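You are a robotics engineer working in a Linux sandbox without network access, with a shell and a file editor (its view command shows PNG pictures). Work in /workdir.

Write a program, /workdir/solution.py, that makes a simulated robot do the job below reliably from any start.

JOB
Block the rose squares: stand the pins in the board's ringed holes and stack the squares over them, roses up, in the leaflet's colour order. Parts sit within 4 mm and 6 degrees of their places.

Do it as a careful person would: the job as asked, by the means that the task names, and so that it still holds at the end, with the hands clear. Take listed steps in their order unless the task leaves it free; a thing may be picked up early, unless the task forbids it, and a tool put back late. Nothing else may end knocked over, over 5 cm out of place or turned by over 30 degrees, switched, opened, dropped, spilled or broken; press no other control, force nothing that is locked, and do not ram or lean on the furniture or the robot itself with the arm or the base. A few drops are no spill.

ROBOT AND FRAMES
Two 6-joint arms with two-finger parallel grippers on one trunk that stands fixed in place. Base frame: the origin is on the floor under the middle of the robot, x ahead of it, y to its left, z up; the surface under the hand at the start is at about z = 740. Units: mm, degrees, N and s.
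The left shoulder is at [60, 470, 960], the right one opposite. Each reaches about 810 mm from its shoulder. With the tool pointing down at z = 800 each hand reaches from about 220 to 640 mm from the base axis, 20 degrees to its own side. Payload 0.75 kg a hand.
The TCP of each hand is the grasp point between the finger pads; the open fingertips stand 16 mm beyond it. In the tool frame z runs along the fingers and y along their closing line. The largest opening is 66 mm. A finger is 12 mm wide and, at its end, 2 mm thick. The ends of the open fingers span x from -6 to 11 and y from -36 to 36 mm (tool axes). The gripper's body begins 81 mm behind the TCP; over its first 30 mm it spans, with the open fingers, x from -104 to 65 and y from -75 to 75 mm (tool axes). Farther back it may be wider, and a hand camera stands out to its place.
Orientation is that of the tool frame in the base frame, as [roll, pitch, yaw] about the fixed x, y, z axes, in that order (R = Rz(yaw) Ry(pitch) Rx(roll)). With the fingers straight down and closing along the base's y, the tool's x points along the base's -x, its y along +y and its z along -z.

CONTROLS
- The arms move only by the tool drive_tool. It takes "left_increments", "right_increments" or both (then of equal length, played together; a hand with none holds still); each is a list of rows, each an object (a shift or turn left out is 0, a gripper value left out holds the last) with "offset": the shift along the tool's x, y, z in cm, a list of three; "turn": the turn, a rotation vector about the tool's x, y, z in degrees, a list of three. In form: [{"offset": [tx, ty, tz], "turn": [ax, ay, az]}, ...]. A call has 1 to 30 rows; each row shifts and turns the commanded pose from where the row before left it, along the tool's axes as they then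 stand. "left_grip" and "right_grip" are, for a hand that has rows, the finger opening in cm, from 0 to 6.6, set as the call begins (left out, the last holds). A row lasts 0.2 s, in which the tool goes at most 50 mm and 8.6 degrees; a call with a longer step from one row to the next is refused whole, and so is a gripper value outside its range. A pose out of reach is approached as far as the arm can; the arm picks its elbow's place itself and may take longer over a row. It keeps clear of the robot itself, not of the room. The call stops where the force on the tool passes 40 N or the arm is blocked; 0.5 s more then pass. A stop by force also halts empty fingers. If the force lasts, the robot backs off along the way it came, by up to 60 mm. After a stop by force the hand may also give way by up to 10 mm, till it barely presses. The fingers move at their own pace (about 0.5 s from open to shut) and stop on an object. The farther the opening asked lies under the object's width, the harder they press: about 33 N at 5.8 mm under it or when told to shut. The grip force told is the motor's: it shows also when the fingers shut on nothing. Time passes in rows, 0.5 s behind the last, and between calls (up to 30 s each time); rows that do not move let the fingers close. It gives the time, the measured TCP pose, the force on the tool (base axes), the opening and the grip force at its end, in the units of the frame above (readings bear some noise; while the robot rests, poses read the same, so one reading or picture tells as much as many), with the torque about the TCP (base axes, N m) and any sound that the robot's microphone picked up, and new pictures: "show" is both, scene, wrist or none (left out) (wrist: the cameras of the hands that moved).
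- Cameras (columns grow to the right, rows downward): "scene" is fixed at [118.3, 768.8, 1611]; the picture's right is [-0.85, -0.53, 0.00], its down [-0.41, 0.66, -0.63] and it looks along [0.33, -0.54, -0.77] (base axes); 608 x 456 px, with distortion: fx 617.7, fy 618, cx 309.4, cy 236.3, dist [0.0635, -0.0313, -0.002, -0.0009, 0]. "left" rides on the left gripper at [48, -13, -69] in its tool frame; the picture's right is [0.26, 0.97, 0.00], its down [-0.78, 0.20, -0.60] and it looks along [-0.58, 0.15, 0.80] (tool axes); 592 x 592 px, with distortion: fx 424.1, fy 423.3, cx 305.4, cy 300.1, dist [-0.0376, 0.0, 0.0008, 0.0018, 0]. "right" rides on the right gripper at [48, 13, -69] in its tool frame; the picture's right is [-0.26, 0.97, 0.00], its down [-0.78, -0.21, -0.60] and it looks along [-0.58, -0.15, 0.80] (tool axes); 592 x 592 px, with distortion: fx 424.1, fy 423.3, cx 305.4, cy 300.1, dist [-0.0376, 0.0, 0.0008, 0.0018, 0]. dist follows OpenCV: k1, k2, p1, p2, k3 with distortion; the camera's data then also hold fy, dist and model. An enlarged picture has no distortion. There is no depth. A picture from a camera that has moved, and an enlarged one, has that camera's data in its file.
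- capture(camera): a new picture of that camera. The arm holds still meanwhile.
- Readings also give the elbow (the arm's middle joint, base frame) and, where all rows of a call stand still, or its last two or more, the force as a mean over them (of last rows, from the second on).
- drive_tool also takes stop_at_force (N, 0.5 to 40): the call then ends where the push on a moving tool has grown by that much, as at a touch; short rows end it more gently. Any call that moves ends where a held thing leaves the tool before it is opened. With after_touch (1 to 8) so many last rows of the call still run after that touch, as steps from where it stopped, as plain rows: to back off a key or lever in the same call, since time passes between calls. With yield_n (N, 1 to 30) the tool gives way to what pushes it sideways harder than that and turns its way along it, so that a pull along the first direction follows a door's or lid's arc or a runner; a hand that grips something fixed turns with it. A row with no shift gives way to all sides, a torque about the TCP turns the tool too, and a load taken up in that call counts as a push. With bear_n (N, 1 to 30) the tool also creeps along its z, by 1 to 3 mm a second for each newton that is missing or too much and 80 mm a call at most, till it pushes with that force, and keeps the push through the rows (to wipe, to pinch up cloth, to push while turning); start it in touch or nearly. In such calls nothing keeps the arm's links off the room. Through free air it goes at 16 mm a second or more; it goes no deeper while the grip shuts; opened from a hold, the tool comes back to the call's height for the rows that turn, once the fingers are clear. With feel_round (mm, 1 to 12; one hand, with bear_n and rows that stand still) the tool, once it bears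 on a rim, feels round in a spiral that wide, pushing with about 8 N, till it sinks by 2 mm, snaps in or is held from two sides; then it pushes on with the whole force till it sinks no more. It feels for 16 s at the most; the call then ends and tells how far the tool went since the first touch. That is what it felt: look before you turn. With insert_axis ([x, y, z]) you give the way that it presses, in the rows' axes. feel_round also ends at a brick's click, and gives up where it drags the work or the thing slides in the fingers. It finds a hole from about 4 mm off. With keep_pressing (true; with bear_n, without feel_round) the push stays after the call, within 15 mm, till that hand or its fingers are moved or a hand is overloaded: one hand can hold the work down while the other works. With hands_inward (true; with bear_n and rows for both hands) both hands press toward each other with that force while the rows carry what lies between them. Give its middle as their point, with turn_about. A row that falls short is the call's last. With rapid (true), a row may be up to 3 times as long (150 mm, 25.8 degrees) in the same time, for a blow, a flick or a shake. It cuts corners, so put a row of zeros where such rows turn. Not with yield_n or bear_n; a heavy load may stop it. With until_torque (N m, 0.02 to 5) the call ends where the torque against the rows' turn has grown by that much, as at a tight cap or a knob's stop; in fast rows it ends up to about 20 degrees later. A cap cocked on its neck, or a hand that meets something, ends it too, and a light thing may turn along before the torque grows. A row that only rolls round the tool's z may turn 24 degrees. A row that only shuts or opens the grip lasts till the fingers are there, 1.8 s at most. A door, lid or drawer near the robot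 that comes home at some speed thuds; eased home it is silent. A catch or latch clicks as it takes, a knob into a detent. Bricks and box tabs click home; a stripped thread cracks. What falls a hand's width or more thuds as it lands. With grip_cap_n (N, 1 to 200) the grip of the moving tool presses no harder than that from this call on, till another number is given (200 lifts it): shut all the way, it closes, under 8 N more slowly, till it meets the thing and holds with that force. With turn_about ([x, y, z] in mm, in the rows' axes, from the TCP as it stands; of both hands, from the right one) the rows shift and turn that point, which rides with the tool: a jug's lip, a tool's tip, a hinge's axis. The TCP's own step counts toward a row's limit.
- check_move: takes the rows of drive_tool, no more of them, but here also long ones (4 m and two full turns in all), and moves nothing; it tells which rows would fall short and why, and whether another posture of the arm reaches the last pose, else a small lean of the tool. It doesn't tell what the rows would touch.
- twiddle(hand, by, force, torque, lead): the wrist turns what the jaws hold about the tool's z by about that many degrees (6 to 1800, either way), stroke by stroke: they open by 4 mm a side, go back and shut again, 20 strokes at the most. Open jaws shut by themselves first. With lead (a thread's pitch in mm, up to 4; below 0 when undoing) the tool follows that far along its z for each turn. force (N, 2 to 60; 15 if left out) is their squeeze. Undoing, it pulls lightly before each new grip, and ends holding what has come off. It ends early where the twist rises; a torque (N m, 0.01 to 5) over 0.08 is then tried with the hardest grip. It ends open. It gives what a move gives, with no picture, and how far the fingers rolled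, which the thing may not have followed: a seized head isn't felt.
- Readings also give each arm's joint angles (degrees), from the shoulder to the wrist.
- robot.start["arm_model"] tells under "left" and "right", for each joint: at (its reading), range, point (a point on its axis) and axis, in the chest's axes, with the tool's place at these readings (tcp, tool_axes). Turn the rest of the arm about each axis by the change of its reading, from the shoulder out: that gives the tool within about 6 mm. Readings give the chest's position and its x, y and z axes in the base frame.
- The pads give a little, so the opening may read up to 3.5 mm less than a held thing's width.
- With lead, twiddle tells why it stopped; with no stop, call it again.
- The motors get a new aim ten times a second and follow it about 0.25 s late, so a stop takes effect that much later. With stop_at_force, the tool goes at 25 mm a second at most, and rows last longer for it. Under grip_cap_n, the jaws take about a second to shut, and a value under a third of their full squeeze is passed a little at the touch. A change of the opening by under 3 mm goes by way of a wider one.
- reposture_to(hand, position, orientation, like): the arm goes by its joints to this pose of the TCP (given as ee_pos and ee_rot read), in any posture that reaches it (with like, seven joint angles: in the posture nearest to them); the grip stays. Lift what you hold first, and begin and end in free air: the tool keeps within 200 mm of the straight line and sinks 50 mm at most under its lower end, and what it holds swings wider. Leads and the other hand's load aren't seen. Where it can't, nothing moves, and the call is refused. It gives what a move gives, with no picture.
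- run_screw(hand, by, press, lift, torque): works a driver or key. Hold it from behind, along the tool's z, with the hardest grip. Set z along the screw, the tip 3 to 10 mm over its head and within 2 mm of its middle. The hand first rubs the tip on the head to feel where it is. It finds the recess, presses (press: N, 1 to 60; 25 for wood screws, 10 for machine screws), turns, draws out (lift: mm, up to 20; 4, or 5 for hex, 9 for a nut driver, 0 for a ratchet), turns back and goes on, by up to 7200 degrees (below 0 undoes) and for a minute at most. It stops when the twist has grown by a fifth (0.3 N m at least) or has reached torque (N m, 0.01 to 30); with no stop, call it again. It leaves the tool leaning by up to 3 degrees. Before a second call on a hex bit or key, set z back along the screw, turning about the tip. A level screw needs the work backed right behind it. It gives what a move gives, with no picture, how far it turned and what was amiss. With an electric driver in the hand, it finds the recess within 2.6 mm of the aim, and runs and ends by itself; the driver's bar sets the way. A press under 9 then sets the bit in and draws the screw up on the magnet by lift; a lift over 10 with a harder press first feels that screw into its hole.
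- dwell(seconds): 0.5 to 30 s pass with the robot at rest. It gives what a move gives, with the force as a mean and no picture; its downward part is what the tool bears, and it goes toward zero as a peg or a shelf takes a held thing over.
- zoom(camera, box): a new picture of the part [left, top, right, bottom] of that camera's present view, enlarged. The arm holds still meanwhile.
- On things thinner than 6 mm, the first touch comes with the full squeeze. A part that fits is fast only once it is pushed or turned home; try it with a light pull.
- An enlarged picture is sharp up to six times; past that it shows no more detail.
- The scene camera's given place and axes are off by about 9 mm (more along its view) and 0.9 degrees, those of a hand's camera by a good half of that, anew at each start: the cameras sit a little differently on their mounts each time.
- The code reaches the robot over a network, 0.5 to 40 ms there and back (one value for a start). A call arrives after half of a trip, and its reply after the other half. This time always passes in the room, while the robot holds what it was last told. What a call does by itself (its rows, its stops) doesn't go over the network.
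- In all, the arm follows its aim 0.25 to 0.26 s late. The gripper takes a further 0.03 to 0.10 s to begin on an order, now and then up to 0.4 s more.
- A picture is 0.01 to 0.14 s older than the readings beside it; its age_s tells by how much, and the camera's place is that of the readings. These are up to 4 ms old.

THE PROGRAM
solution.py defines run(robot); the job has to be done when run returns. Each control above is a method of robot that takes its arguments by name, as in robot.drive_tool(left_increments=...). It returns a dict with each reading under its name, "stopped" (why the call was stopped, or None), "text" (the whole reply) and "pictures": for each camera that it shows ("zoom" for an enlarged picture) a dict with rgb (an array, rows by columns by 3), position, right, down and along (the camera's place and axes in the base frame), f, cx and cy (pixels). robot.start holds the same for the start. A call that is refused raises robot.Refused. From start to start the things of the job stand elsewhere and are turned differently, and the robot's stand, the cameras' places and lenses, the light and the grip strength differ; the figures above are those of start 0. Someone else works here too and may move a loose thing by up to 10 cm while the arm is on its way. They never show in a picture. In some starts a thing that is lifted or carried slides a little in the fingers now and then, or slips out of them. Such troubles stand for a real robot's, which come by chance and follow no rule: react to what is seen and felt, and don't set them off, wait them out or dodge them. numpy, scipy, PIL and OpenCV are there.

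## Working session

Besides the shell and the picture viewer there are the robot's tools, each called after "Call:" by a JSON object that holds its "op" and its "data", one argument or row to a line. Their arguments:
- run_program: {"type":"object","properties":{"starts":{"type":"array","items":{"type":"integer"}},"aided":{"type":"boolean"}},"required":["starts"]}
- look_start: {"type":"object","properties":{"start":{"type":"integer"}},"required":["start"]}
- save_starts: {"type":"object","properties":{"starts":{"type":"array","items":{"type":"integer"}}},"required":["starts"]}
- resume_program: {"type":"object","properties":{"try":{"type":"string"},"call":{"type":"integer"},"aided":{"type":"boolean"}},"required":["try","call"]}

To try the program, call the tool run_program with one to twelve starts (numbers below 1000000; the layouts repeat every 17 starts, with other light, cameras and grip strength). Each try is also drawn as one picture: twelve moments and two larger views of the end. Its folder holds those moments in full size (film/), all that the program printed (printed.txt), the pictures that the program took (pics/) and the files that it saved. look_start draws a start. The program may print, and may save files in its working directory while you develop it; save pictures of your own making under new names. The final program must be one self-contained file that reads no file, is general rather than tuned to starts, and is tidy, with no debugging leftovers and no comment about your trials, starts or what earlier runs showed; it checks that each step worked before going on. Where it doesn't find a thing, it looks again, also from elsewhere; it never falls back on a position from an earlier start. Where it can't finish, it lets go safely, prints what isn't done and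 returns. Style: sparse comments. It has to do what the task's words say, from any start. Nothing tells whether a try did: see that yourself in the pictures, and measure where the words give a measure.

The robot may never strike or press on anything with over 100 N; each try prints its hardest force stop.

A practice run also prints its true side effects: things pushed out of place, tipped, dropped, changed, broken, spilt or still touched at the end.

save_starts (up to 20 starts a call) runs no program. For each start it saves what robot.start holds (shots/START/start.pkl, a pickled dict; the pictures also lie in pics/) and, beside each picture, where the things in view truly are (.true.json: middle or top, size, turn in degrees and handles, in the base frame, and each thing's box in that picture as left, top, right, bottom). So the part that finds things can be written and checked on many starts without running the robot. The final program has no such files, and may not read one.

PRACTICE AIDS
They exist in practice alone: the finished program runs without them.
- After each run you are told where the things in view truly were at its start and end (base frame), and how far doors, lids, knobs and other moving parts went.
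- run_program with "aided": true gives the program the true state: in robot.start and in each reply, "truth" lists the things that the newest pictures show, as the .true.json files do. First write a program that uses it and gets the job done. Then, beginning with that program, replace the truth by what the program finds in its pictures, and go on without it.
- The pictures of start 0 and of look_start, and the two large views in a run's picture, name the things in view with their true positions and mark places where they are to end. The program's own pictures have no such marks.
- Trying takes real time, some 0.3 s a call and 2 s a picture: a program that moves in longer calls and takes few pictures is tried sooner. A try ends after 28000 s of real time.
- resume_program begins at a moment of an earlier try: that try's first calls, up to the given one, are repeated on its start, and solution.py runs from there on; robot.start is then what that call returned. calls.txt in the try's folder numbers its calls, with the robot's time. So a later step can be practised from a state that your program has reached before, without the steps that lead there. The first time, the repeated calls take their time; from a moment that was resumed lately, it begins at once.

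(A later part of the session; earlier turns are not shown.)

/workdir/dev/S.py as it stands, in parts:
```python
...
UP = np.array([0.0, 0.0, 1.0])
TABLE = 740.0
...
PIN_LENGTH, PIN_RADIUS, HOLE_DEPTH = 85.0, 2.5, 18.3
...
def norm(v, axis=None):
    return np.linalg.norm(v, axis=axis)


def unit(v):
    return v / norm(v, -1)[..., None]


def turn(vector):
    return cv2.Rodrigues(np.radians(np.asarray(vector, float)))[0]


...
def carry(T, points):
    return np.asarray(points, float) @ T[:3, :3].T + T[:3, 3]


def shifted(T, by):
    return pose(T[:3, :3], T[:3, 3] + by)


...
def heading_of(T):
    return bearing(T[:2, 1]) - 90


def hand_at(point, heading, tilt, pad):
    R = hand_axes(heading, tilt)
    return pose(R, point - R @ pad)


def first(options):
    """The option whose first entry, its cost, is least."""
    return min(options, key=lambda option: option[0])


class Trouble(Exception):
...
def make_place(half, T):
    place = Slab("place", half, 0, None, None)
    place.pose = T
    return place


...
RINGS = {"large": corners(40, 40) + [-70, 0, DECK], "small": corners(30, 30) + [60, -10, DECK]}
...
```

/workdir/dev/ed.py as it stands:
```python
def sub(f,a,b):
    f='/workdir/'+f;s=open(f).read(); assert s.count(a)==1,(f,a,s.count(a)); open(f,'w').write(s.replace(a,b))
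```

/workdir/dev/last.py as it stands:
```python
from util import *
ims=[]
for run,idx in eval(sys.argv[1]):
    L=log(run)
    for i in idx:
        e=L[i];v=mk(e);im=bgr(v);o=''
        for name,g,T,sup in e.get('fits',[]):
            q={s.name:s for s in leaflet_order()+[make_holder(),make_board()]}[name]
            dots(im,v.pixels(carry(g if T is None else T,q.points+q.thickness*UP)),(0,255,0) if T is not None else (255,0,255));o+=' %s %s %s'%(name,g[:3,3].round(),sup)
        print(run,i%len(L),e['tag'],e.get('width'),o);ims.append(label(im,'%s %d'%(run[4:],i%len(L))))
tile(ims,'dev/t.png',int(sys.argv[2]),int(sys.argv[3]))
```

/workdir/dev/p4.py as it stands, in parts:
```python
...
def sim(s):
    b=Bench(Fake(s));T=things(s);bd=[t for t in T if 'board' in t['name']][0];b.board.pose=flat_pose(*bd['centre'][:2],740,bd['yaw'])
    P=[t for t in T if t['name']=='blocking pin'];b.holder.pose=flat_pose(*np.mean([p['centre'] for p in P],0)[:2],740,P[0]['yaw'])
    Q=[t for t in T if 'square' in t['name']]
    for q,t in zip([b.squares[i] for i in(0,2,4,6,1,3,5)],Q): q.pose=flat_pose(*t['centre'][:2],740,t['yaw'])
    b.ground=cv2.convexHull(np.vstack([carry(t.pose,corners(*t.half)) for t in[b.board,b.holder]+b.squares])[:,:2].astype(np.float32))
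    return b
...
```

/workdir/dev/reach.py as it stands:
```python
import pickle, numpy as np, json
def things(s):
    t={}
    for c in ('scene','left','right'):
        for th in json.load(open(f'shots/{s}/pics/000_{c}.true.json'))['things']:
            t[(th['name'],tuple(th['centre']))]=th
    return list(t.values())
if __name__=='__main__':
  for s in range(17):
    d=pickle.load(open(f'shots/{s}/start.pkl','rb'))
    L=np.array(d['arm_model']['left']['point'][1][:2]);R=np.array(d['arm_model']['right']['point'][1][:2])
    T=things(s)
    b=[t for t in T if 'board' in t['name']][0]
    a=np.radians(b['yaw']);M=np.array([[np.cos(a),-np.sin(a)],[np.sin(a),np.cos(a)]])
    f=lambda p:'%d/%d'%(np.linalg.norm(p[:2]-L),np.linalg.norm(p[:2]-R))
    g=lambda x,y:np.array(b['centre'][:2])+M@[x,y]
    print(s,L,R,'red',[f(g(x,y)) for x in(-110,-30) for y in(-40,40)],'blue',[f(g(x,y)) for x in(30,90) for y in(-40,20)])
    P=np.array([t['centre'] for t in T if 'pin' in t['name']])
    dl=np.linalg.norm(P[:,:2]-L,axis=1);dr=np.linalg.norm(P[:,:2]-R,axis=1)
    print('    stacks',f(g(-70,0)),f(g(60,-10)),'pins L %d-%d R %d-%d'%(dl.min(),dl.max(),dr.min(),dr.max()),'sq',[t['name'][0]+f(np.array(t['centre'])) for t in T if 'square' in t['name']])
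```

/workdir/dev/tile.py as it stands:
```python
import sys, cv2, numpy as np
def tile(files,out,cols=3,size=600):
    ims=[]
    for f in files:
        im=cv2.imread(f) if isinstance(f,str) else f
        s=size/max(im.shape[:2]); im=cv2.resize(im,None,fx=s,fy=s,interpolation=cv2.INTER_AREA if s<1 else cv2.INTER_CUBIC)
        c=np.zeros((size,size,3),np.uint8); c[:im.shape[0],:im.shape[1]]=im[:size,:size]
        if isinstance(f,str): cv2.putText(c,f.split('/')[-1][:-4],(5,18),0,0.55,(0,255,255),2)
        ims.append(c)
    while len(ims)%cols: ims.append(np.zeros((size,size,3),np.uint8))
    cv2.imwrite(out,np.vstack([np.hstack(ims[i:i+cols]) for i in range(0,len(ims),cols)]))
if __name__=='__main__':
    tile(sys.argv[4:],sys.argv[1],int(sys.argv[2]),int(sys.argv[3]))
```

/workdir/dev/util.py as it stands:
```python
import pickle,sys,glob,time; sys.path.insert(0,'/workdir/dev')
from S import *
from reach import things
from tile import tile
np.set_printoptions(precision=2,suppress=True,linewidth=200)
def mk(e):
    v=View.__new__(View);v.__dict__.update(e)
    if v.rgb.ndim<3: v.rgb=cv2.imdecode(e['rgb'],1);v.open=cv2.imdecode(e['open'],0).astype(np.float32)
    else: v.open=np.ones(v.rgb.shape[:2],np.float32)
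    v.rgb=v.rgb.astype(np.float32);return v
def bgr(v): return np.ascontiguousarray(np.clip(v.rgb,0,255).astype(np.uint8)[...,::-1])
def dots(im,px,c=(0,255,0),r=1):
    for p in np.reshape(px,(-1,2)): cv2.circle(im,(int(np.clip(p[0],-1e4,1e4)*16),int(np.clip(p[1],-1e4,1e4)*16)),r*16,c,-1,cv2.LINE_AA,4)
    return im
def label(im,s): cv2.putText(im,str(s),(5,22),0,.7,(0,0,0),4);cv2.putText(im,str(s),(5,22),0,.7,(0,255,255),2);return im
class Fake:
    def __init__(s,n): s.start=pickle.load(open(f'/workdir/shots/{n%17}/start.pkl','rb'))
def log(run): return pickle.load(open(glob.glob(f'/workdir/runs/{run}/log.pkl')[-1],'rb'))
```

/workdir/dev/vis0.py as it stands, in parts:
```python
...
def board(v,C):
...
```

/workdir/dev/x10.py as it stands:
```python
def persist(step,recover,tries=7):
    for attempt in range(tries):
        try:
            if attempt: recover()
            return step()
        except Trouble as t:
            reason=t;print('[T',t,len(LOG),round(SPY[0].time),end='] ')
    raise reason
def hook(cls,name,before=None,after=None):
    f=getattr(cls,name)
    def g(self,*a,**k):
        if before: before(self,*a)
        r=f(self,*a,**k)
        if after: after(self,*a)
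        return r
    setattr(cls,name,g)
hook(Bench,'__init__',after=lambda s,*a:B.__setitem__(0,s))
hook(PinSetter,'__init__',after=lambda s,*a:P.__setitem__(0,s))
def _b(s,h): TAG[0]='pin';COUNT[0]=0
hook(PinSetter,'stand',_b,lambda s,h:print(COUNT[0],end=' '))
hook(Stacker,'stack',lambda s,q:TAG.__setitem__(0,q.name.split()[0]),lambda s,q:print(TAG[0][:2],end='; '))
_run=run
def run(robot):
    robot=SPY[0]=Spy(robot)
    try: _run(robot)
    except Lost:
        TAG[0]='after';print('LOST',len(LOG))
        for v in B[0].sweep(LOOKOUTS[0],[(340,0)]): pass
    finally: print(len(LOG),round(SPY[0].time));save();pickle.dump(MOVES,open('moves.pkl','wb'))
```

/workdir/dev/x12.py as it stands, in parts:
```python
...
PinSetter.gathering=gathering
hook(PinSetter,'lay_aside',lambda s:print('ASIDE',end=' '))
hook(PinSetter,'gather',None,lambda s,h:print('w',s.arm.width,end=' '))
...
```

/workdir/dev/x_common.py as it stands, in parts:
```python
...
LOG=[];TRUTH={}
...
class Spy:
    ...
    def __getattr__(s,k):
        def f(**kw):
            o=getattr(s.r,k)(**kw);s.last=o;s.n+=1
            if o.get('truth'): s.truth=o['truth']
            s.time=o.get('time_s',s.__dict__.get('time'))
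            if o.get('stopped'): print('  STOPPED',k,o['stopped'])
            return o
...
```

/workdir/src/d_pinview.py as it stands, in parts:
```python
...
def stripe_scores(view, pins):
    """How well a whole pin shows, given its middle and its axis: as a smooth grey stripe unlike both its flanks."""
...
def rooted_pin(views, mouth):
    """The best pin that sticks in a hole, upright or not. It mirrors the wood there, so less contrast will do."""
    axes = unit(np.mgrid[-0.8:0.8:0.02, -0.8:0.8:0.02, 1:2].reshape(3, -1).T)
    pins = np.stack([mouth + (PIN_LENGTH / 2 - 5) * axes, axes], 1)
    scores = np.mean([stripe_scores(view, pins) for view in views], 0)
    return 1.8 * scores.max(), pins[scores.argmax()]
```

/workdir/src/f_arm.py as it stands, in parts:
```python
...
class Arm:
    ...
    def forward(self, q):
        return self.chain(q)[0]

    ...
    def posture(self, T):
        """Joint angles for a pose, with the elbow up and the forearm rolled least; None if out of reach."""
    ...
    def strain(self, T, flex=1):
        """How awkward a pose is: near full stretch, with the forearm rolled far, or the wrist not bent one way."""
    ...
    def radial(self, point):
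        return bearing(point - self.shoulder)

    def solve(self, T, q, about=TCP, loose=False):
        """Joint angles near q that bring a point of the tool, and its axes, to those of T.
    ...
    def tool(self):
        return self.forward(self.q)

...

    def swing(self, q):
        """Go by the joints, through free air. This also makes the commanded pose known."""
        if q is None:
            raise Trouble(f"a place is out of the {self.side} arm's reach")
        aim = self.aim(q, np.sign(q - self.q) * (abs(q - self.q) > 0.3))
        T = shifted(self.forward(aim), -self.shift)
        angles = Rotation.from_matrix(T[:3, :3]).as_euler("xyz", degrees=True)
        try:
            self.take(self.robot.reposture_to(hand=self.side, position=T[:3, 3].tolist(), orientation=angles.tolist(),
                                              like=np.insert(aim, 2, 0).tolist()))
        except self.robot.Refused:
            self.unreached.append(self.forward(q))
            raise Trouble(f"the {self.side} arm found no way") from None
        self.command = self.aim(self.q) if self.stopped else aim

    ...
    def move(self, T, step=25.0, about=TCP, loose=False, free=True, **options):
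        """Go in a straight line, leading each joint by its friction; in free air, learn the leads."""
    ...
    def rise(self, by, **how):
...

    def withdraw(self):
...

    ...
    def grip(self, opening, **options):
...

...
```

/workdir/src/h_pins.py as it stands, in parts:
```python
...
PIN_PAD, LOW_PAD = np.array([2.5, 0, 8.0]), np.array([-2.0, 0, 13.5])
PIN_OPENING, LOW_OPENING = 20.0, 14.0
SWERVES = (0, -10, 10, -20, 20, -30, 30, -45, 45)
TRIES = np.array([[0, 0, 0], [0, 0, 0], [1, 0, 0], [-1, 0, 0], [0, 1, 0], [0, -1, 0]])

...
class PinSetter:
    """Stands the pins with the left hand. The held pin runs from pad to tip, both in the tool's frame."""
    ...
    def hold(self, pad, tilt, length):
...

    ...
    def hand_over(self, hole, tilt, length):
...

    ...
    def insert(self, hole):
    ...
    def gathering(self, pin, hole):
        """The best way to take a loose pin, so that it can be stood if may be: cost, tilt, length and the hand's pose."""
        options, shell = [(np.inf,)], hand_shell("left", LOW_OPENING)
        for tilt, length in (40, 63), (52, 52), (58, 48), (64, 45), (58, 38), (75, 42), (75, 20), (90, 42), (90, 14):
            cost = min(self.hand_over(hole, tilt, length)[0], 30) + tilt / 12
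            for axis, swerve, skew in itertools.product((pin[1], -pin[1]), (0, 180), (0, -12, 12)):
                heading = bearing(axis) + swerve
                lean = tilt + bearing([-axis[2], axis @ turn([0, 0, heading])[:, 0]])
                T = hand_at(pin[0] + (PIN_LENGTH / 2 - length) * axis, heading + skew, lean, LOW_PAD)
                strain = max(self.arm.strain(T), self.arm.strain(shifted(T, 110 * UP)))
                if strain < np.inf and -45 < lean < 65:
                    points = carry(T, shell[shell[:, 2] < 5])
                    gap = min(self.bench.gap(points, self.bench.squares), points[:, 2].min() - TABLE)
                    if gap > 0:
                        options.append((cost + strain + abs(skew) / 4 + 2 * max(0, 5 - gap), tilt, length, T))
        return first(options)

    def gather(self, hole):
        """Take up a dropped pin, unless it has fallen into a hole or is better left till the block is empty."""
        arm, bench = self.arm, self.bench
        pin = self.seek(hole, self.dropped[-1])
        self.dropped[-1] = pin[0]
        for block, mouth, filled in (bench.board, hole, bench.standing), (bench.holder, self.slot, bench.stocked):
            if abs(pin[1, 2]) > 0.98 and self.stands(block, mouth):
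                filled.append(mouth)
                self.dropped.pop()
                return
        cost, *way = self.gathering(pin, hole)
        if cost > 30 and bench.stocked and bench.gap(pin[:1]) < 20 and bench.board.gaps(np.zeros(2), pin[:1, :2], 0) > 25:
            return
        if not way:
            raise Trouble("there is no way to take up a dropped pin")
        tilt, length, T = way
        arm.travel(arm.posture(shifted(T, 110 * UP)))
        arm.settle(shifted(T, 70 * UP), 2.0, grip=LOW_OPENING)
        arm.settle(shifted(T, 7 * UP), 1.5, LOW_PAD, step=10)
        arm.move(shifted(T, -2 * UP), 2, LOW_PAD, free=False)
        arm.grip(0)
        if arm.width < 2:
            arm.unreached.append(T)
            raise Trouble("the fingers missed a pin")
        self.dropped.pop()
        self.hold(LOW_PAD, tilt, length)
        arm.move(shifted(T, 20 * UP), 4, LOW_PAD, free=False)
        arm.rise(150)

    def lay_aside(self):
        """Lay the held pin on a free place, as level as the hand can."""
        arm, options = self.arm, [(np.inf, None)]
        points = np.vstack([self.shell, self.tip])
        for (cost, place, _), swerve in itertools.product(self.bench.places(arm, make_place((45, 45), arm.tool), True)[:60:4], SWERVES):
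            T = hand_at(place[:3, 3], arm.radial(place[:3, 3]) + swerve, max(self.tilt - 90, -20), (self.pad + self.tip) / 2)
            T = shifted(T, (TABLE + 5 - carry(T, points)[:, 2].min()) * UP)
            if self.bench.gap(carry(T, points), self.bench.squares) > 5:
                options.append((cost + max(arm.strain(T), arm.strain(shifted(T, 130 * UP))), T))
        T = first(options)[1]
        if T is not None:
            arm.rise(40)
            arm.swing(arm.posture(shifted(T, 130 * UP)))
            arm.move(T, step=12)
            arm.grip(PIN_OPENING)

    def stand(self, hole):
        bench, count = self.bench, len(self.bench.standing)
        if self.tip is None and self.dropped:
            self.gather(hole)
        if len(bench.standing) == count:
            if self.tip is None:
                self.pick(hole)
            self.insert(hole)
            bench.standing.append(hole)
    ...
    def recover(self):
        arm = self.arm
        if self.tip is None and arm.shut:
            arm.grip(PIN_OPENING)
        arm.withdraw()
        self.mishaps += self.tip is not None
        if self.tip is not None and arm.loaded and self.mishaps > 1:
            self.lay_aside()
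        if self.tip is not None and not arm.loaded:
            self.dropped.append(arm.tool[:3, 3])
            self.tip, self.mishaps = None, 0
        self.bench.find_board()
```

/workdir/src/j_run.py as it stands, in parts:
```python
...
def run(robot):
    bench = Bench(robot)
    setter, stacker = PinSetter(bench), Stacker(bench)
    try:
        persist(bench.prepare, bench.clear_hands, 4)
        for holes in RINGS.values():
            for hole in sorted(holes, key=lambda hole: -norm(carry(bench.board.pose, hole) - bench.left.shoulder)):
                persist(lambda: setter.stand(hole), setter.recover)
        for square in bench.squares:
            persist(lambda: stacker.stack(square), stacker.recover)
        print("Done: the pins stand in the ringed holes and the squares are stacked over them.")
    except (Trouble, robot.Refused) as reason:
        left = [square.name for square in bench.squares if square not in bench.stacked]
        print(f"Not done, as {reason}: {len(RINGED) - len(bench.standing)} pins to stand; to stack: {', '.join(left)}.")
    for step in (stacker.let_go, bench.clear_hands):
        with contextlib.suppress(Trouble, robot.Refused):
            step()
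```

```bash
cd /workdir && python3 - <<'E'
import sys; sys.path.insert(0,'dev')
from ed import sub
sub('src/d_pinview.py','''    scores = np.mean([stripe_scores(view, pins) for view in views], 0)
    return 1.8 * scores.max(), pins[scores.argmax()]''','''    scores = np.sort([stripe_scores(view, pins) for view in views], 0)[:2].sum(0)
    return scores.max(), pins[scores.argmax()]''')
sub('src/d_pinview.py','''"""The best pin that sticks in a hole, upright or not. It mirrors the wood there, so less contrast will do."""''',
 '''"""The best pin that sticks in a hole, upright or not, by the two pictures that show it worst."""''')
sub('src/f_arm.py','''    def swing(self, q):
        """Go by the joints, through free air. This also makes the commanded pose known."""
        if q is None:
            raise Trouble(f"a place is out of the {self.side} arm's reach")
        aim =''','''    def swing(self, q, halvings=2):
        """Go by the joints, through free air and without dipping. This also makes the commanded pose known."""
        if q is None:
            raise Trouble(f"a place is out of the {self.side} arm's reach")
        middle = self.forward((self.q + q) / 2)
        dip = min(self.tool[2, 3], self.forward(q)[2, 3]) - middle[2, 3]
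        if dip > 15 and halvings:
            for goal in (self.solve(shifted(middle, dip * UP), (self.q + q) / 2), q):
                self.swing(goal, halvings - 1)
            return
        aim =''')
sub('src/h_pins.py','''        for tilt, length in (40, 63), (52, 52), (58, 48), (64, 45), (58, 38), (75, 42), (75, 20), (90, 42), (90, 14):
            cost = min(self.hand_over(hole, tilt, length)[0], 30) + tilt / 12
''','''        for tilt, length in (40, 63), (52, 52), (58, 48), (58, 38), (75, 42), (75, 20), (90, 42), (90, 14):
            cost = tilt / 12 + (min(self.hand_over(hole, tilt, length)[0], UNFIT) if tilt < 60 else UNFIT)
''')
sub('src/h_pins.py','''PIN_OPENING, LOW_OPENING = 20.0, 14.0
''','''PIN_OPENING, LOW_OPENING = 20.0, 14.0
UNFIT = 30.0
''')
sub('src/h_pins.py','''        if cost > 30 and bench.stocked''','''        if cost > UNFIT and bench.stocked''')
sub('src/h_pins.py','''        arm.rise(150)

    def lay_aside(self):
        """Lay the held pin on a free place, as level as the hand can."""
        arm, options = self.arm, [(np.inf, None)]
        points = np.vstack([self.shell, self.tip])
        for (cost, place, _), swerve in itertools.product(self.bench.places(arm, make_place((45, 45), arm.tool), True)[:60:4], SWERVES):
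            T = hand_at(place[:3, 3], arm.radial(place[:3, 3]) + swerve, max(self.tilt - 90, -20), (self.pad + self.tip) / 2)
            T = shifted(T, (TABLE + 5 - carry(T, points)[:, 2].min()) * UP)
            if self.bench.gap(carry(T, points), self.bench.squares) > 5:
                options.append((cost + max(arm.strain(T), arm.strain(shifted(T, 130 * UP))), T))
        T = first(options)[1]
        if T is not None:
            arm.rise(40)
            arm.swing(arm.posture(shifted(T, 130 * UP)))
            arm.move(T, step=12)
            arm.grip(PIN_OPENING)
''','''        arm.rise(150)
        if self.hand_over(hole, tilt, length)[0] > UNFIT or tilt > 60:
            self.let_go()
            raise Trouble("a pin could not be taken so as to stand it")

    def let_go(self):
        """Lay a held pin on a free place, as level as the hand can, where it is easy to take again."""
        arm, bench, options = self.arm, self.bench, [(np.inf, None)]
        if self.tip is None or not arm.loaded:
            return
        points, middle = np.vstack([self.shell, self.tip]), self.tip - PIN_LENGTH / 2 * unit(self.tip - self.pad)
        places = [place[:3, 3] for _, place, _ in bench.places(arm, make_place((30, 30), arm.tool), True)]
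        for place, swerve in itertools.product(sorted(places, key=lambda at: norm(at - arm.shoulder))[:400:12], SWERVES):
            T, again = (hand_at(place, arm.radial(place) + swerve, lean, middle) for lean in (self.tilt - 90, -38))
            T = shifted(T, (TABLE + 2 - carry(T, points)[:, 2].min()) * UP)
            cost = min(arm.strain(again), UNFIT) + max(arm.strain(T), arm.strain(shifted(T, 130 * UP)))
            if cost < first(options)[0] and place[0] > 290:
                gap = min(bench.gap(carry(hand, points), bench.squares) for hand in (T, again))
                options.append((cost + (20 - gap) / 2 if gap > 3 else np.inf, T))
        T = first(options)[1]
        if T is not None:
            arm.withdraw()
            arm.swing(arm.posture(shifted(T, 130 * UP)))
            arm.move(T, step=12)
            arm.grip(PIN_OPENING)
''')
sub('src/h_pins.py','''        if self.tip is not None and arm.loaded and self.mishaps > 1:
            self.lay_aside()
''','''        if self.mishaps > 1:
            self.let_go()
''')
sub('src/j_run.py','for step in (stacker.let_go, bench.clear_hands):','for step in (setter.let_go, stacker.let_go, bench.clear_hands):')
sub('dev/x12.py',"hook(PinSetter,'lay_aside',lambda s:print('ASIDE',end=' '))","hook(PinSetter,'let_go',lambda s:s.tip is not None and print('ASIDE',end=' '))")
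sub('dev/x_common.py',"            o=getattr(s.r,k)(**kw);s.last=o;s.n+=1\n","""            try: o=getattr(s.r,k)(**kw)
            except s.Refused as e: print('REFUSED',k,str(e)[:200],np.round(kw.get('like',[])),s.last[kw.get('hand','left')+'_joint angles']);raise
            s.last=o;s.n+=1
""")
sub('dev/x_common.py',"print('  STOPPED',k,o['stopped'])","print('STOPPED',k,o['stopped'][:40],len(LOG),s.n,end=' ')")
E
python3 dev/build.py dev/x_common.py dev/x10.py dev/x12.py; cat dev/p5.py | head -30
```

```text
from p4 import *
for s in eval(sys.argv[1]):
    b=sim(s)
    if len(sys.argv)>2:
        e=log(sys.argv[2])[-9];b.board.pose=e['board'];b.holder.pose=e['holder'];print(e['board'][:3,3],e['holder'][:3,3])
    p=PinSetter(b);o=['%2d'%s];t0=time.time()
    for k in RINGS:
        for hole in sorted(RINGS[k],key=lambda h:-norm(carry(b.board.pose,h)-b.left.shoulder)):
            d=norm((carry(b.board.pose,hole)-b.left.shoulder)[:2])
            try:
                i,tilt,length,T=p.plan(hole);c,H=p.hand_over(hole,tilt,length);b.stocked.pop(i)
                o.append('%d t%d c%.0f p%.0f w%.0f|'%(d,tilt,c,b.left.posture(H)[4],norm(b.left.wrist(H))))
            except Trouble as e: o.append('%d FAIL|'%d)
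            b.standing.append(hole)
    print(' '.join(o),'%.0fs'%(time.time()-t0),flush=True)
```

```bash
cd /workdir && python3 - <<'E'
import sys; sys.path.insert(0,'dev')
from ed import sub
sub('src/h_pins.py','''        points, middle = np.vstack([self.shell, self.tip]), self.tip - PIN_LENGTH / 2 * unit(self.tip - self.pad)
        places = [place[:3, 3] for _, place, _ in bench.places(arm, make_place((30, 30), arm.tool), True)]
        for place, swerve in itertools.product(sorted(places, key=lambda at: norm(at - arm.shoulder))[:400:12], SWERVES):
            T, again = (hand_at(place, arm.radial(place) + swerve, lean, middle) for lean in (self.tilt - 90, -38))
            T = shifted(T, (TABLE + 2 - carry(T, points)[:, 2].min()) * UP)
            cost = min(arm.strain(again), UNFIT) + max(arm.strain(T), arm.strain(shifted(T, 130 * UP)))
            if cost < first(options)[0] and place[0] > 290:
                gap = min(bench.gap(carry(hand, points), bench.squares) for hand in (T, again))
                options.append((cost + (20 - gap) / 2 if gap > 3 else np.inf, T))
''','''        points, middle = np.vstack([self.shell, self.tip]), self.tip - PIN_LENGTH / 2 * unit(self.tip - self.pad)
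        places = {tuple(place[:3, 3]) for _, place, _ in bench.places(arm, make_place((30, 30), arm.tool), True)}
        places = sorted((np.array(at) for at in places if at[0] > 290), key=lambda at: norm(at - arm.shoulder))
        for place, swerve, limit in itertools.product(places[:160:4], SWERVES[:5], (-38, -10)):
            T, again = (hand_at(place, arm.radial(place) + swerve, lean, middle) for lean in (max(self.tilt - 90, limit), -38))
            T = shifted(T, (TABLE + 2 - carry(T, points)[:, 2].min()) * UP)
            cost = min(arm.strain(again), UNFIT) + max(arm.strain(T), arm.strain(shifted(T, 130 * UP))) + limit / 5
            if cost < first(options)[0]:
                gap = min(bench.gap(carry(hand, points), bench.squares) for hand in (T, again))
                options.append((cost + (20 - gap) / 2 if gap > 3 else np.inf, T))
''')
E
python3 dev/build.py dev/x_common.py dev/x10.py dev/x12.py; sed -n 1,25p dev/p4.py; cat > dev/p9.py <<'E'
from p4 import *
for s in range(17):
    b=sim(s);p=PinSetter(b);A=b.left;A.shut=True;A.width=3.5;o=[]
    hole=sorted(RINGS['large'],key=lambda h:-norm(carry(b.board.pose,h)-b.left.shoulder))[0];t0=time.time()
    for tilt,length in (30,70),(75,20),(90,42):
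        p.hold(LOW_PAD,tilt,length);got=[]
        A.withdraw=lambda:0;A.swing=lambda q:0;A.grip=lambda g:0;A.move=lambda T,**k:got.append(T)
        p.let_go()
        if not got: o.append('NONE');continue
        T=got[0];m=carry(T,p.tip-42.5*unit(p.tip-p.pad));m[2]=742.5
        g=p.gathering(np.array([m,turn([0,0,heading_of(T)])[:,0]]),hole)
        o.append('%s d%.0f %s'%(m[:2].round(),norm((m-A.shoulder)[:2]),np.round(g[:3]) if len(g)>1 else None))
    print(s,*o,'%.0fs'%(time.time()-t0))
E
python3 dev/p9.py
```

```text
from util import *
def sim(s):
    b=Bench(Fake(s));T=things(s);bd=[t for t in T if 'board' in t['name']][0];b.board.pose=flat_pose(*bd['centre'][:2],740,bd['yaw'])
    P=[t for t in T if t['name']=='blocking pin'];b.holder.pose=flat_pose(*np.mean([p['centre'] for p in P],0)[:2],740,P[0]['yaw'])
    Q=[t for t in T if 'square' in t['name']]
    for q,t in zip([b.squares[i] for i in(0,2,4,6,1,3,5)],Q): q.pose=flat_pose(*t['centre'][:2],740,t['yaw'])
    b.ground=cv2.convexHull(np.vstack([carry(t.pose,corners(*t.half)) for t in[b.board,b.holder]+b.squares])[:,:2].astype(np.float32))
    return b
def tilt(h): return 180-lean_of(h[:3,2])
if __name__=='__main__':
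  for s in eval(sys.argv[1]):
    b=sim(s);b.stocked=[];b.standing=list(RINGED);S=Stacker(b);o=['%2d'%s];t0=time.time()
    try:
        for q in b.squares:
            ways=S.placings(q)
            for _ in range(4):
                cost,_,way=S.plan(q.pose,ways)
                if cost<=ways[0][0]+8: break
                m=q;arm,goal,bl=S.relay_plan(q,False)
                if bl: r=make_place(q.half,goal);m=bl[0];arm,goal,_=S.relay_plan(m,True,r)
                c,h,t=S.passing(arm,m,goal);o.append('[%s %s t%.0f c%.0f]'%(arm.side[0],m.name[:2],tilt(h),c));m.pose=goal
            o.append('%s t%d c%.0f'%(q.name[:2],way[1],cost));b.stacked.append(q)
    except Trouble as e: o.append(str(e))
    print(' '.join(o),'%.0fs'%(time.time()-t0),flush=True)
0 [450. 470.] d390 [ 7. 52. 52.] [470. 480.] d410 [ 7. 52. 52.] [480. 430.] d422 [ 7. 52. 52.] 2s
1 [460. 380.] d410 [10. 52. 52.] [500. 520.] d443 [12. 58. 48.] [470. 550.] d418 [ 9. 52. 52.] 1s
2 [300.  40.] d492 [20. 58. 38.] [300.   0.] d528 [37. 75. 20.] [320. -20.] d555 [20. 58. 38.] 1s
3 [450. 410.] d395 [10. 52. 52.] [480. 420.] d423 [ 9. 52. 52.] [450. 410.] d395 [ 9. 52. 52.] 2s
4 [380. 370.] d335 [10. 52. 52.] [350. 370.] d307 [ 9. 52. 52.] [350. 370.] d307 [ 9. 52. 52.] 2s
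5 [470. 390.] d418 [ 9. 52. 52.] [490. 370.] d441 [11. 58. 48.] [470. 390.] d418 [ 8. 52. 52.] 1s
6 [500. 360.] d454 [ 9. 58. 38.] [500. 360.] d454 [ 9. 58. 38.] [480. 330.] d443 [ 8. 58. 48.] 1s
7 [400. 370.] d354 [10. 52. 52.] [450. 410.] d394 [12. 58. 48.] [430. 390.] d378 [10. 52. 52.] 2s
8 [330.  50.] d499 [36. 75. 42.] [500. 340.] d459 [13. 58. 38.] [480. 340.] d440 [13. 58. 48.] 1s
9 [370. 390.] d320 [11. 52. 52.] [420. 370.] d374 [13. 58. 48.] [370. 390.] d320 [11. 52. 52.] 1s
10 [460. 410.] d404 [13. 58. 48.] [470. 400.] d416 [12. 52. 52.] [460. 410.] d404 [11. 52. 52.] 1s
11 [420. 310.] d394 [10. 52. 52.] [460. 310.] d431 [13. 58. 48.] [420. 310.] d394 [10. 52. 52.] 1s
12 [430. 420.] d373 [11. 52. 52.] [440. 430.] d382 [11. 52. 52.] [430. 420.] d373 [10. 52. 52.] 1s
13 [340. 470.] d280 [10. 52. 52.] [340. 470.] d280 [10. 52. 52.] [450. 500.] d391 [10. 52. 52.] 1s
14 [500. 360.] d454 [11. 58. 38.] [500. 360.] d454 [11. 58. 38.] [500. 360.] d454 [11. 58. 38.] 0s
15 [460. 400.] d406 [ 5. 52. 52.] [490. 390.] d437 [ 7. 52. 52.] [460. 400.] d406 [ 5. 52. 52.] 0s
16 NONE [300. -40.] d564 [29. 58. 48.] [300. -40.] d564 [25. 58. 38.] 1s
```

Call:
{"op": "run_program", "data": {
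  "starts": [7,10,20],
  "aided": true
}}

```text
start 7: the program ran to its end; ended at 1256 s after 934 calls; force stops 0; side effects: none; picture: runs/033_start7/film.png
truly, at the start (base frame, mm): blocking board middle [498.0, 196.0, 752.0], turned 81.0 degrees; blocking pin middle [322.0, 230.0, 789.0], turned -96.0 degrees; blocking pin middle [358.0, 227.0, 789.0], turned -96.0 degrees; blocking pin middle [318.0, 190.0, 789.0], turned -96.0 degrees; blocking pin middle [354.0, 187.0, 789.0], turned -96.0 degrees; large rose square middle [318.0, 447.0, 747.0], turned -70.0 degrees; large rose square middle [490.0, -31.0, 747.0], turned 13.0 degrees; large rose square middle [554.0, 424.0, 747.0], turned 88.0 degrees; large rose square middle [360.0, -92.0, 747.0], turned 88.0 degrees; blocking pin middle [314.0, 151.0, 789.0], turned -96.0 degrees; blocking pin middle [350.0, 147.0, 789.0], turned -96.0 degrees; blocking pin middle [310.0, 111.0, 789.0], turned -96.0 degrees; blocking pin middle [346.0, 107.0, 789.0], turned -96.0 degrees; small rose square middle [382.0, -232.0, 747.0], turned -173.0 degrees; small rose square middle [441.0, 510.0, 747.0], turned -95.0 degrees; small rose square middle [598.0, -206.0, 747.0], turned -71.0 degrees
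truly, at the end (base frame, mm): blocking board middle [499.0, 195.0, 752.0], turned 81.0 degrees; blocking pin middle [522.0, 81.0, 789.0], turned -67.0 degrees; blocking pin middle [443.0, 92.0, 789.0], turned 45.0 degrees; blocking pin middle [534.0, 160.0, 789.0], turned -154.0 degrees; blocking pin middle [355.0, 186.0, 788.0], turned -97.0 degrees; large rose square middle [318.0, 447.0, 747.0], turned -70.0 degrees; large rose square middle [490.0, -31.0, 747.0], turned 13.0 degrees; large rose square middle [554.0, 424.0, 747.0], turned 88.0 degrees; large rose square middle [360.0, -92.0, 747.0], turned 88.0 degrees; blocking pin middle [358.0, 155.0, 806.0], turned -92.0 degrees; blocking pin middle [350.0, 145.0, 788.0], turned -95.0 degrees; blocking pin middle [312.0, 110.0, 788.0], turned -96.0 degrees; blocking pin middle [347.0, 107.0, 788.0], turned -96.0 degrees; small rose square middle [382.0, -232.0, 747.0], turned -173.0 degrees; small rose square middle [441.0, 510.0, 747.0], turned -95.0 degrees; small rose square middle [598.0, -206.0, 747.0], turned -71.0 degrees

DROP 0 1.16 [T a pin slipped out of the fingers 31 124] seek 32 3 [528  86 802] 1 [] w 65.9 0 
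DROP 1 0.85 [T a pin slipped out of the fingers 39 168] seek 40 6 [466 144 767] 90 [([461, 140, 767], -60, 90)] way [16.0, 58.0, 38.0] w 3.6 1 
DROP 2 0.5 [T a pin slipped out of the fingers 53 270] seek 54 12 [407 212 741] 91 [([401, 205, 742], -166, 90), ([533, 160, 789], -154, 180)] way [47.0, 75.0, 20.0] [T the fingers missed a pin 66 338] seek 67 3 [406 214 741] 90 [([401, 205, 742], -166, 90), ([533, 160, 789], -154, 180)] way [65.0, 75.0, 20.0] [T the fingers missed a pin 70 372] seek 71 3 [407 210 742] 89 [([401, 205, 742], -166, 90), ([533, 160, 789], -154, 180)] way [31.0, 58.0, 48.0] w 3.6 REFUSED reposture_to it found no way there; nothing moved [  27.   25.    0.   97.   74.   52. -113.] [23.2, 9.5, 0.0, 111.1, 38.1, 51.1, 91.5]
[T the left arm found no way 74 406] 1 
DROP 3 0.3 [T a pin slipped out of the fingers 82 465] [T a dropped pin was not found 113 601] [T a dropped pin was not found 147 750] [T a dropped pin was not found 178 881] [T a dropped pin was not found 209 1003] [T a dropped pin was not found 240 1126] [T a dropped pin was not found 271 1250] Not done, as a dropped pin was not found: 5 pins to stand; to stack: teal square, blue square, yellow square, orange square, purple square, green square, pink square.
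271 1256

start 10: the program ran to its end; ended at 1195 s after 855 calls; force stops 0; side effects: blocking pin3 is still touched; picture: runs/033_start10/film.png
truly, at the start (base frame, mm): blocking board middle [536.0, 219.0, 752.0], turned -81.0 degrees; blocking pin middle [292.0, 249.0, 789.0], turned -91.0 degrees; blocking pin middle [328.0, 249.0, 789.0], turned -91.0 degrees; blocking pin middle [291.0, 209.0, 789.0], turned -91.0 degrees; blocking pin middle [327.0, 209.0, 789.0], turned -91.0 degrees; large rose square middle [354.0, 367.0, 747.0], turned -64.0 degrees; large rose square middle [574.0, -30.0, 747.0], turned -72.0 degrees; large rose square middle [685.0, 478.0, 747.0], turned -179.0 degrees; large rose square middle [385.0, -16.0, 747.0], turned 27.0 degrees; blocking pin middle [290.0, 169.0, 789.0], turned -91.0 degrees; blocking pin middle [326.0, 169.0, 789.0], turned -91.0 degrees; blocking pin middle [289.0, 129.0, 789.0], turned -91.0 degrees; blocking pin middle [325.0, 129.0, 789.0], turned -91.0 degrees; small rose square middle [372.0, -185.0, 747.0], turned -53.0 degrees; small rose square middle [425.0, 491.0, 747.0], turned -88.0 degrees; small rose square middle [626.0, -180.0, 747.0], turned -23.0 degrees
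truly, at the end (base frame, mm): blocking board middle [536.0, 219.0, 752.0], turned -81.0 degrees; blocking pin middle [570.0, 254.0, 790.0], turned -113.0 degrees; blocking pin middle [559.0, 332.0, 790.0], turned -64.0 degrees; blocking pin middle [329.0, 476.0, 1021.0], turned -152.0 degrees; blocking pin middle [325.0, 205.0, 788.0], turned -90.0 degrees; large rose square middle [354.0, 367.0, 747.0], turned -64.0 degrees; large rose square middle [574.0, -30.0, 747.0], turned -72.0 degrees; large rose square middle [685.0, 478.0, 747.0], turned -179.0 degrees; large rose square middle [385.0, -16.0, 747.0], turned 27.0 degrees; blocking pin middle [289.0, 164.0, 788.0], turned -90.0 degrees; blocking pin middle [325.0, 165.0, 788.0], turned -90.0 degrees; blocking pin middle [289.0, 125.0, 788.0], turned -90.0 degrees; blocking pin middle [326.0, 126.0, 788.0], turned -90.0 degrees; small rose square middle [372.0, -185.0, 747.0], turned -53.0 degrees; small rose square middle [425.0, 491.0, 747.0], turned -88.0 degrees; small rose square middle [626.0, -180.0, 747.0], turned -23.0 degrees

DROP 0 0.55 [T a pin slipped out of the fingers 22 99] [T a dropped pin was not found 68 301] [T a dropped pin was not found 114 511] [T a dropped pin was not found 160 712] [T a dropped pin was not found 209 917] seek 210 6 [395 209 739] 91 [([393, 215, 742], -93, 90)] way [15.0, 58.0, 48.0] w 3.8 2 1 
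DROP 2 0.58 [T a pin slipped out of the fingers 233 1069] seek 234 3 [413 246 741] 88 [([413, 251, 742], 165, 90)] way [19.0, 52.0, 52.0] STOPPED drive_tool stopped in row 8 (left hand): the held t 237 789 w 0.0 [T a pin slipped out of the fingers 237 1098] seek 238 3 [412 208 734] 92 [([411, 216, 742], 177, 90)] way [41.0, 90.0, 14.0] ASIDE [T a pin could not be taken so as to stand it 241 1136] seek 242 3 [506 420 741] 90 [([502, 428, 742], 94, 90)] way [25.0, 58.0, 38.0] w 3.8 REFUSED reposture_to it found no way there; nothing moved [ 29.   6.   0. 127.  -2. -13.   0.] [15.4, 8.8, 0.0, 112.7, -37.0, 38.8, -115.4]
[T the left arm found no way 245 1168] [T a pin has turned in the fingers 248 1184] ASIDE REFUSED reposture_to it found no way there; nothing moved [ 47.  47.   0.  55. -13. 114. -16.] [37.5, 24.7, 0.0, 89.1, -7.0, 55.9, -8.8]
[T the left arm found no way 248 1190] ASIDE REFUSED reposture_to it found no way there; nothing moved [ 47.  30.   0.  75.  -6.  84. -18.] [37.5, 24.7, 0.0, 89.1, -7.0, 55.9, -8.8]
[T the left arm found no way 248 1190] Not done, as the left arm found no way: 6 pins to stand; to stack: teal square, blue square, yellow square, orange square, purple square, green square, pink square.
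ASIDE REFUSED reposture_to it found no way there; nothing moved [ 44.  24.   0.  84.  -6.  81. -18.] [37.5, 24.7, 0.0, 89.1, -7.0, 55.9, -8.8]
248 1195

start 20: the program crashed; ended at 301 s after 241 calls; force stops 0; side effects: none; picture: runs/033_start20/film.png
truly, at the start (base frame, mm): blocking board middle [535.0, 111.0, 752.0], turned -74.0 degrees; blocking pin middle [310.0, 141.0, 789.0], turned -78.0 degrees; blocking pin middle [346.0, 149.0, 789.0], turned -78.0 degrees; blocking pin middle [319.0, 102.0, 789.0], turned -78.0 degrees; blocking pin middle [354.0, 109.0, 789.0], turned -78.0 degrees; large rose square middle [356.0, 358.0, 747.0], turned -75.0 degrees; large rose square middle [610.0, -121.0, 747.0], turned -173.0 degrees; large rose square middle [559.0, 349.0, 747.0], turned 18.0 degrees; large rose square middle [388.0, -119.0, 747.0], turned 97.0 degrees; blocking pin middle [327.0, 63.0, 789.0], turned -78.0 degrees; blocking pin middle [362.0, 70.0, 789.0], turned -78.0 degrees; blocking pin middle [335.0, 24.0, 789.0], turned -78.0 degrees; blocking pin middle [370.0, 31.0, 789.0], turned -78.0 degrees; small rose square middle [360.0, -262.0, 747.0], turned -164.0 degrees; small rose square middle [446.0, 506.0, 747.0], turned 27.0 degrees; small rose square middle [519.0, -282.0, 747.0], turned 72.0 degrees
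truly, at the end (base frame, mm): blocking board middle [535.0, 111.0, 752.0], turned -74.0 degrees; blocking pin middle [448.0, 398.0, 742.0], turned 60.0 degrees; blocking pin middle [345.0, 148.0, 789.0], turned -78.0 degrees; blocking pin middle [319.0, 101.0, 789.0], turned -78.0 degrees; blocking pin middle [354.0, 109.0, 789.0], turned -78.0 degrees; large rose square middle [356.0, 358.0, 747.0], turned -75.0 degrees; large rose square middle [559.0, 349.0, 747.0], turned 18.0 degrees; large rose square middle [388.0, -119.0, 747.0], turned 97.0 degrees; blocking pin middle [327.0, 62.0, 789.0], turned -78.0 degrees; blocking pin middle [362.0, 69.0, 789.0], turned -78.0 degrees; blocking pin middle [335.0, 23.0, 789.0], turned -78.0 degrees; blocking pin middle [371.0, 30.0, 789.0], turned -78.0 degrees; small rose square middle [360.0, -262.0, 747.0], turned -164.0 degrees; small rose square middle [446.0, 506.0, 747.0], turned 27.0 degrees; small rose square middle [519.0, -282.0, 747.0], turned 72.0 degrees; mobile spiral middle [369.0, -448.0, 754.0], turned -90.0 degrees

DROP 0 0.83 [T a pin slipped out of the fingers 25 107] seek 26 6 [479 187 768] 90 [([484, 188, 767], -137, 90)] way [18.0, 58.0, 38.0] w 3.6 [T the ringed hole is not where it was 47 226] [T a pin has turned in the fingers 53 259] ASIDE 60 301
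Traceback (most recent call last):
  File "solution.py", line 1971, in run
    _run2(robot)
    ~~~~~^^^^^^^
  File "solution.py", line 1938, in run
    try: _run(robot)
         ~~~~^^^^^^^
  File "solution.py", line 1835, in run
    persist(lambda: setter.stand(hole), setter.recover)
    ~~~~~~~^^^^^^^^^^^^^^^^^^^^^^^^^^^^^^^^^^^^^^^^^^^^
  File "solution.py", line 1918, in persist
    return step()
  File "solution.py", line 1835, in <lambda>
    persist(lambda: setter.stand(hole), setter.recover)
                    ~~~~~~~~~~~~^^^^^^
  File "solution.py", line 1926, in g
    r=f(self,*a,**k)
  File "solution.py", line 1403, in stand
    self.gather(hole)
    ~~~~~~~~~~~^^^^^^
  File "solution.py", line 1926, in g
    r=f(self,*a,**k)
  File "solution.py", line 1349, in gather
    pin = self.seek(hole, self.dropped[-1])
  File "solution.py", line 1957, in seek
    n=len(LOG);p=_seek(self,hole,near);print('seek',n,len(LOG)-n,p[0].round().astype(int),round(lean_of(p[1])),lying(SPY[0]),end=' ');return p
                 ~~~~~^^^^^^^^^^^^^^^^
  File "solution.py", line 1316, in seek
    view.cover(top + np.vstack([3 * circle(6), 3 * circle(6) - STANDING * UP]))
    ~~~~~~~~~~^^^^^^^^^^^^^^^^^^^^^^^^^^^^^^^^^^^^^^^^^^^^^^^^^^^^^^^^^^^^^^^^^
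  File "solution.py", line 185, in cover
    cv2.fillConvexPoly(self.open, hull, 0)
    ~~~~~~~~~~~~~~~~~~^^^^^^^^^^^^^^^^^^^^
cv2.error: OpenCV(4.12.0) /io/opencv/modules/imgproc/src/drawing.cpp:2404: error: (-215:Assertion failed) points.checkVector(2, CV_32S) >= 0 in function 'fillConvexPoly'
```

```bash
cd /workdir && python3 dev/last.py "[('033_start10',[23,24,25,26,27,28]),('033_start20',[32,33,34,37,40,46])]" 4 320 >/dev/null; python3 - <<'E'
import sys; sys.path.insert(0,'dev')
from util import *
M=pickle.load(open('runs/033_start20/moves.pkl','rb'))
for i,m in enumerate(M):
    if 33<=m['log']<=42: print(i,m['log'],'z%.0f'%m['T'][2,3],m['e'].round(1),m['F'],m['q'].round(),m['k'].get('free',''))
L=log('033_start20')
for i in range(32,47,1): print(i,L[i]['tip'],L[i]['board'][:3,3],[ (t['centre'],t['tilt']) for t in L[i]['truth'] if t['name']=='blocking pin' and t['centre'][0]>400])
E
```

```text
15 33 z841 [ 0.6  0.2 -1.1] [9.8, -2.0, -2.8] [  17.   44.   84.   77.   50. -115.] 
16 34 z813 [-0.2  1.3 -0.6] [-2.8, 0.6, 0.1] [  15.   52.   80.   86.   59. -127.] 
17 35 z812 [ 0.3  0.7 -3.2] [4.1, -0.6, -3.9] [  15.   52.   83.   90.   56. -129.] 
18 35 z812 [ 0.2 -0.1 -2.5] [0.5, 0.6, -3.5] [  16.   51.   85.   91.   55. -130.] 
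19 35 z812 [-0.6  0.5 -1.4] [6.7, -1.8, -3.9] [  16.   50.   85.   92.   55. -131.] 
20 35 z801 [ 1.4 -1.4  7.6] [0.9, -1.6, 2.5] [  16.   51.   85.   93.   55. -132.] False
21 35 z821 [-1.7  0.7 -1. ] [-10.0, 2.1, 0.3] [  16.   49.   87.   92.   54. -130.] 
22 35 z857 [ 0.3  0.7 -0.3] [-3.1, 1.8, -2.1] [  16.   44.   88.   90.   53. -126.] 
23 36 z841 [0.4 0.8 0.2] [-4.5, 0.7, 0.1] [  16.   46.   87.   90.   55. -127.] 
24 37 z814 [-0.   0.  -1.6] [4.8, -0.5, -3.0] [  16.   49.   86.   90.   52. -128.] 
25 38 z813 [ 0.6 -0.2  0.1] [-1.3, 0.1, -2.5] [  16.   49.   86.   90.   52. -128.] 
26 38 z802 [ 1.1 -0.6  7. ] [-10.3, 1.7, 3.6] [  16.   50.   85.   90.   53. -129.] False
27 38 z821 [ 0.9  0.2 -1.1] [8.5, -1.6, -3.6] [  16.   48.   86.   89.   52. -127.] 
28 38 z857 [ 1.5  0.6 -1. ] [-5.3, 0.2, -1.2] [  16.   43.   88.   87.   51. -123.] 
29 39 z842 [ 0.4  0.6 -0.6] [-4.9, 0.9, -2.4] [  16.   45.   87.   87.   52. -124.] 
30 40 z815 [-0.4  0.  -0.5] [-3.3, 0.6, -1.2] [  16.   50.   85.   88.   54. -127.] 
31 41 z814 [-1.1  0.3 -0.7] [-2.2, 1.1, -1.3] [  16.   50.   85.   89.   53. -128.] 
32 41 z814 [ 0.  -0.4 -0.2] [-1.5, -0.8, -2.5] [  16.   49.   85.   90.   53. -128.] 
33 41 z803 [ 0.9 -1.7  6.1] [-1.6, 0.6, 2.8] [  16.   51.   85.   91.   54. -129.] False
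34 41 z821 [ 0.1 -0.3 -0.4] [-1.4, -0.1, -1.9] [  16.   48.   86.   90.   53. -128.] 
35 41 z857 [ 1.1  0.1 -0.1] [4.9, -2.2, -1.7] [  16.   43.   88.   88.   52. -124.] 
36 42 z841 [-0.7  0.4 -1.4] [3.5, -2.1, -3.4] [  16.   45.   87.   88.   53. -125.] 
32 [30.23  0.   33.64] [530.92 107.81 740.39] [([565.0, 151.0, 852.0], 0)]
33 [30.23  0.   33.64] [530.25 108.21 741.01] [([565.0, 152.0, 837.0], 0)]
34 [33.35 -0.42 28.67] [530.48 108.01 741.05] [([565.0, 153.0, 811.0], 9)]
35 [33.9   0.   28.91] [530.48 108.01 741.05] [([565.0, 153.0, 855.0], 7)]
36 [33.9   0.   28.91] [530.04 108.08 741.47] [([564.0, 153.0, 840.0], 7)]
37 [33.24 -0.26 30.47] [530.59 107.52 741.24] [([565.0, 151.0, 811.0], 4)]
38 [33.22  0.   30.46] [530.59 107.52 741.24] [([566.0, 152.0, 855.0], 4)]
39 [33.22  0.   30.46] [529.72 108.62 741.57] [([564.0, 153.0, 839.0], 4)]
40 [33.38 -0.17 30.14] [530.22 108.83 741.7 ] [([564.0, 152.0, 813.0], 4)]
41 [32.58  0.   29.77] [530.22 108.83 741.7 ] [([565.0, 153.0, 855.0], 3)]
42 [32.58  0.   29.77] [529.68 109.11 741.79] [([563.0, 153.0, 838.0], 2)]
43 [34.36 -0.63 26.04] [530.5  109.09 741.54] [([564.0, 153.0, 813.0], 9)]
44 [34.15  0.   25.96] [530.5  109.09 741.54] [([564.0, 153.0, 855.0], 7)]
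45 [34.15  0.   25.96] [530.5  109.09 741.54] [([564.0, 153.0, 839.0], 7)]
46 [35.53 -1.01 21.95] [530.5  109.09 741.54] [([566.0, 153.0, 811.0], 13)]
```

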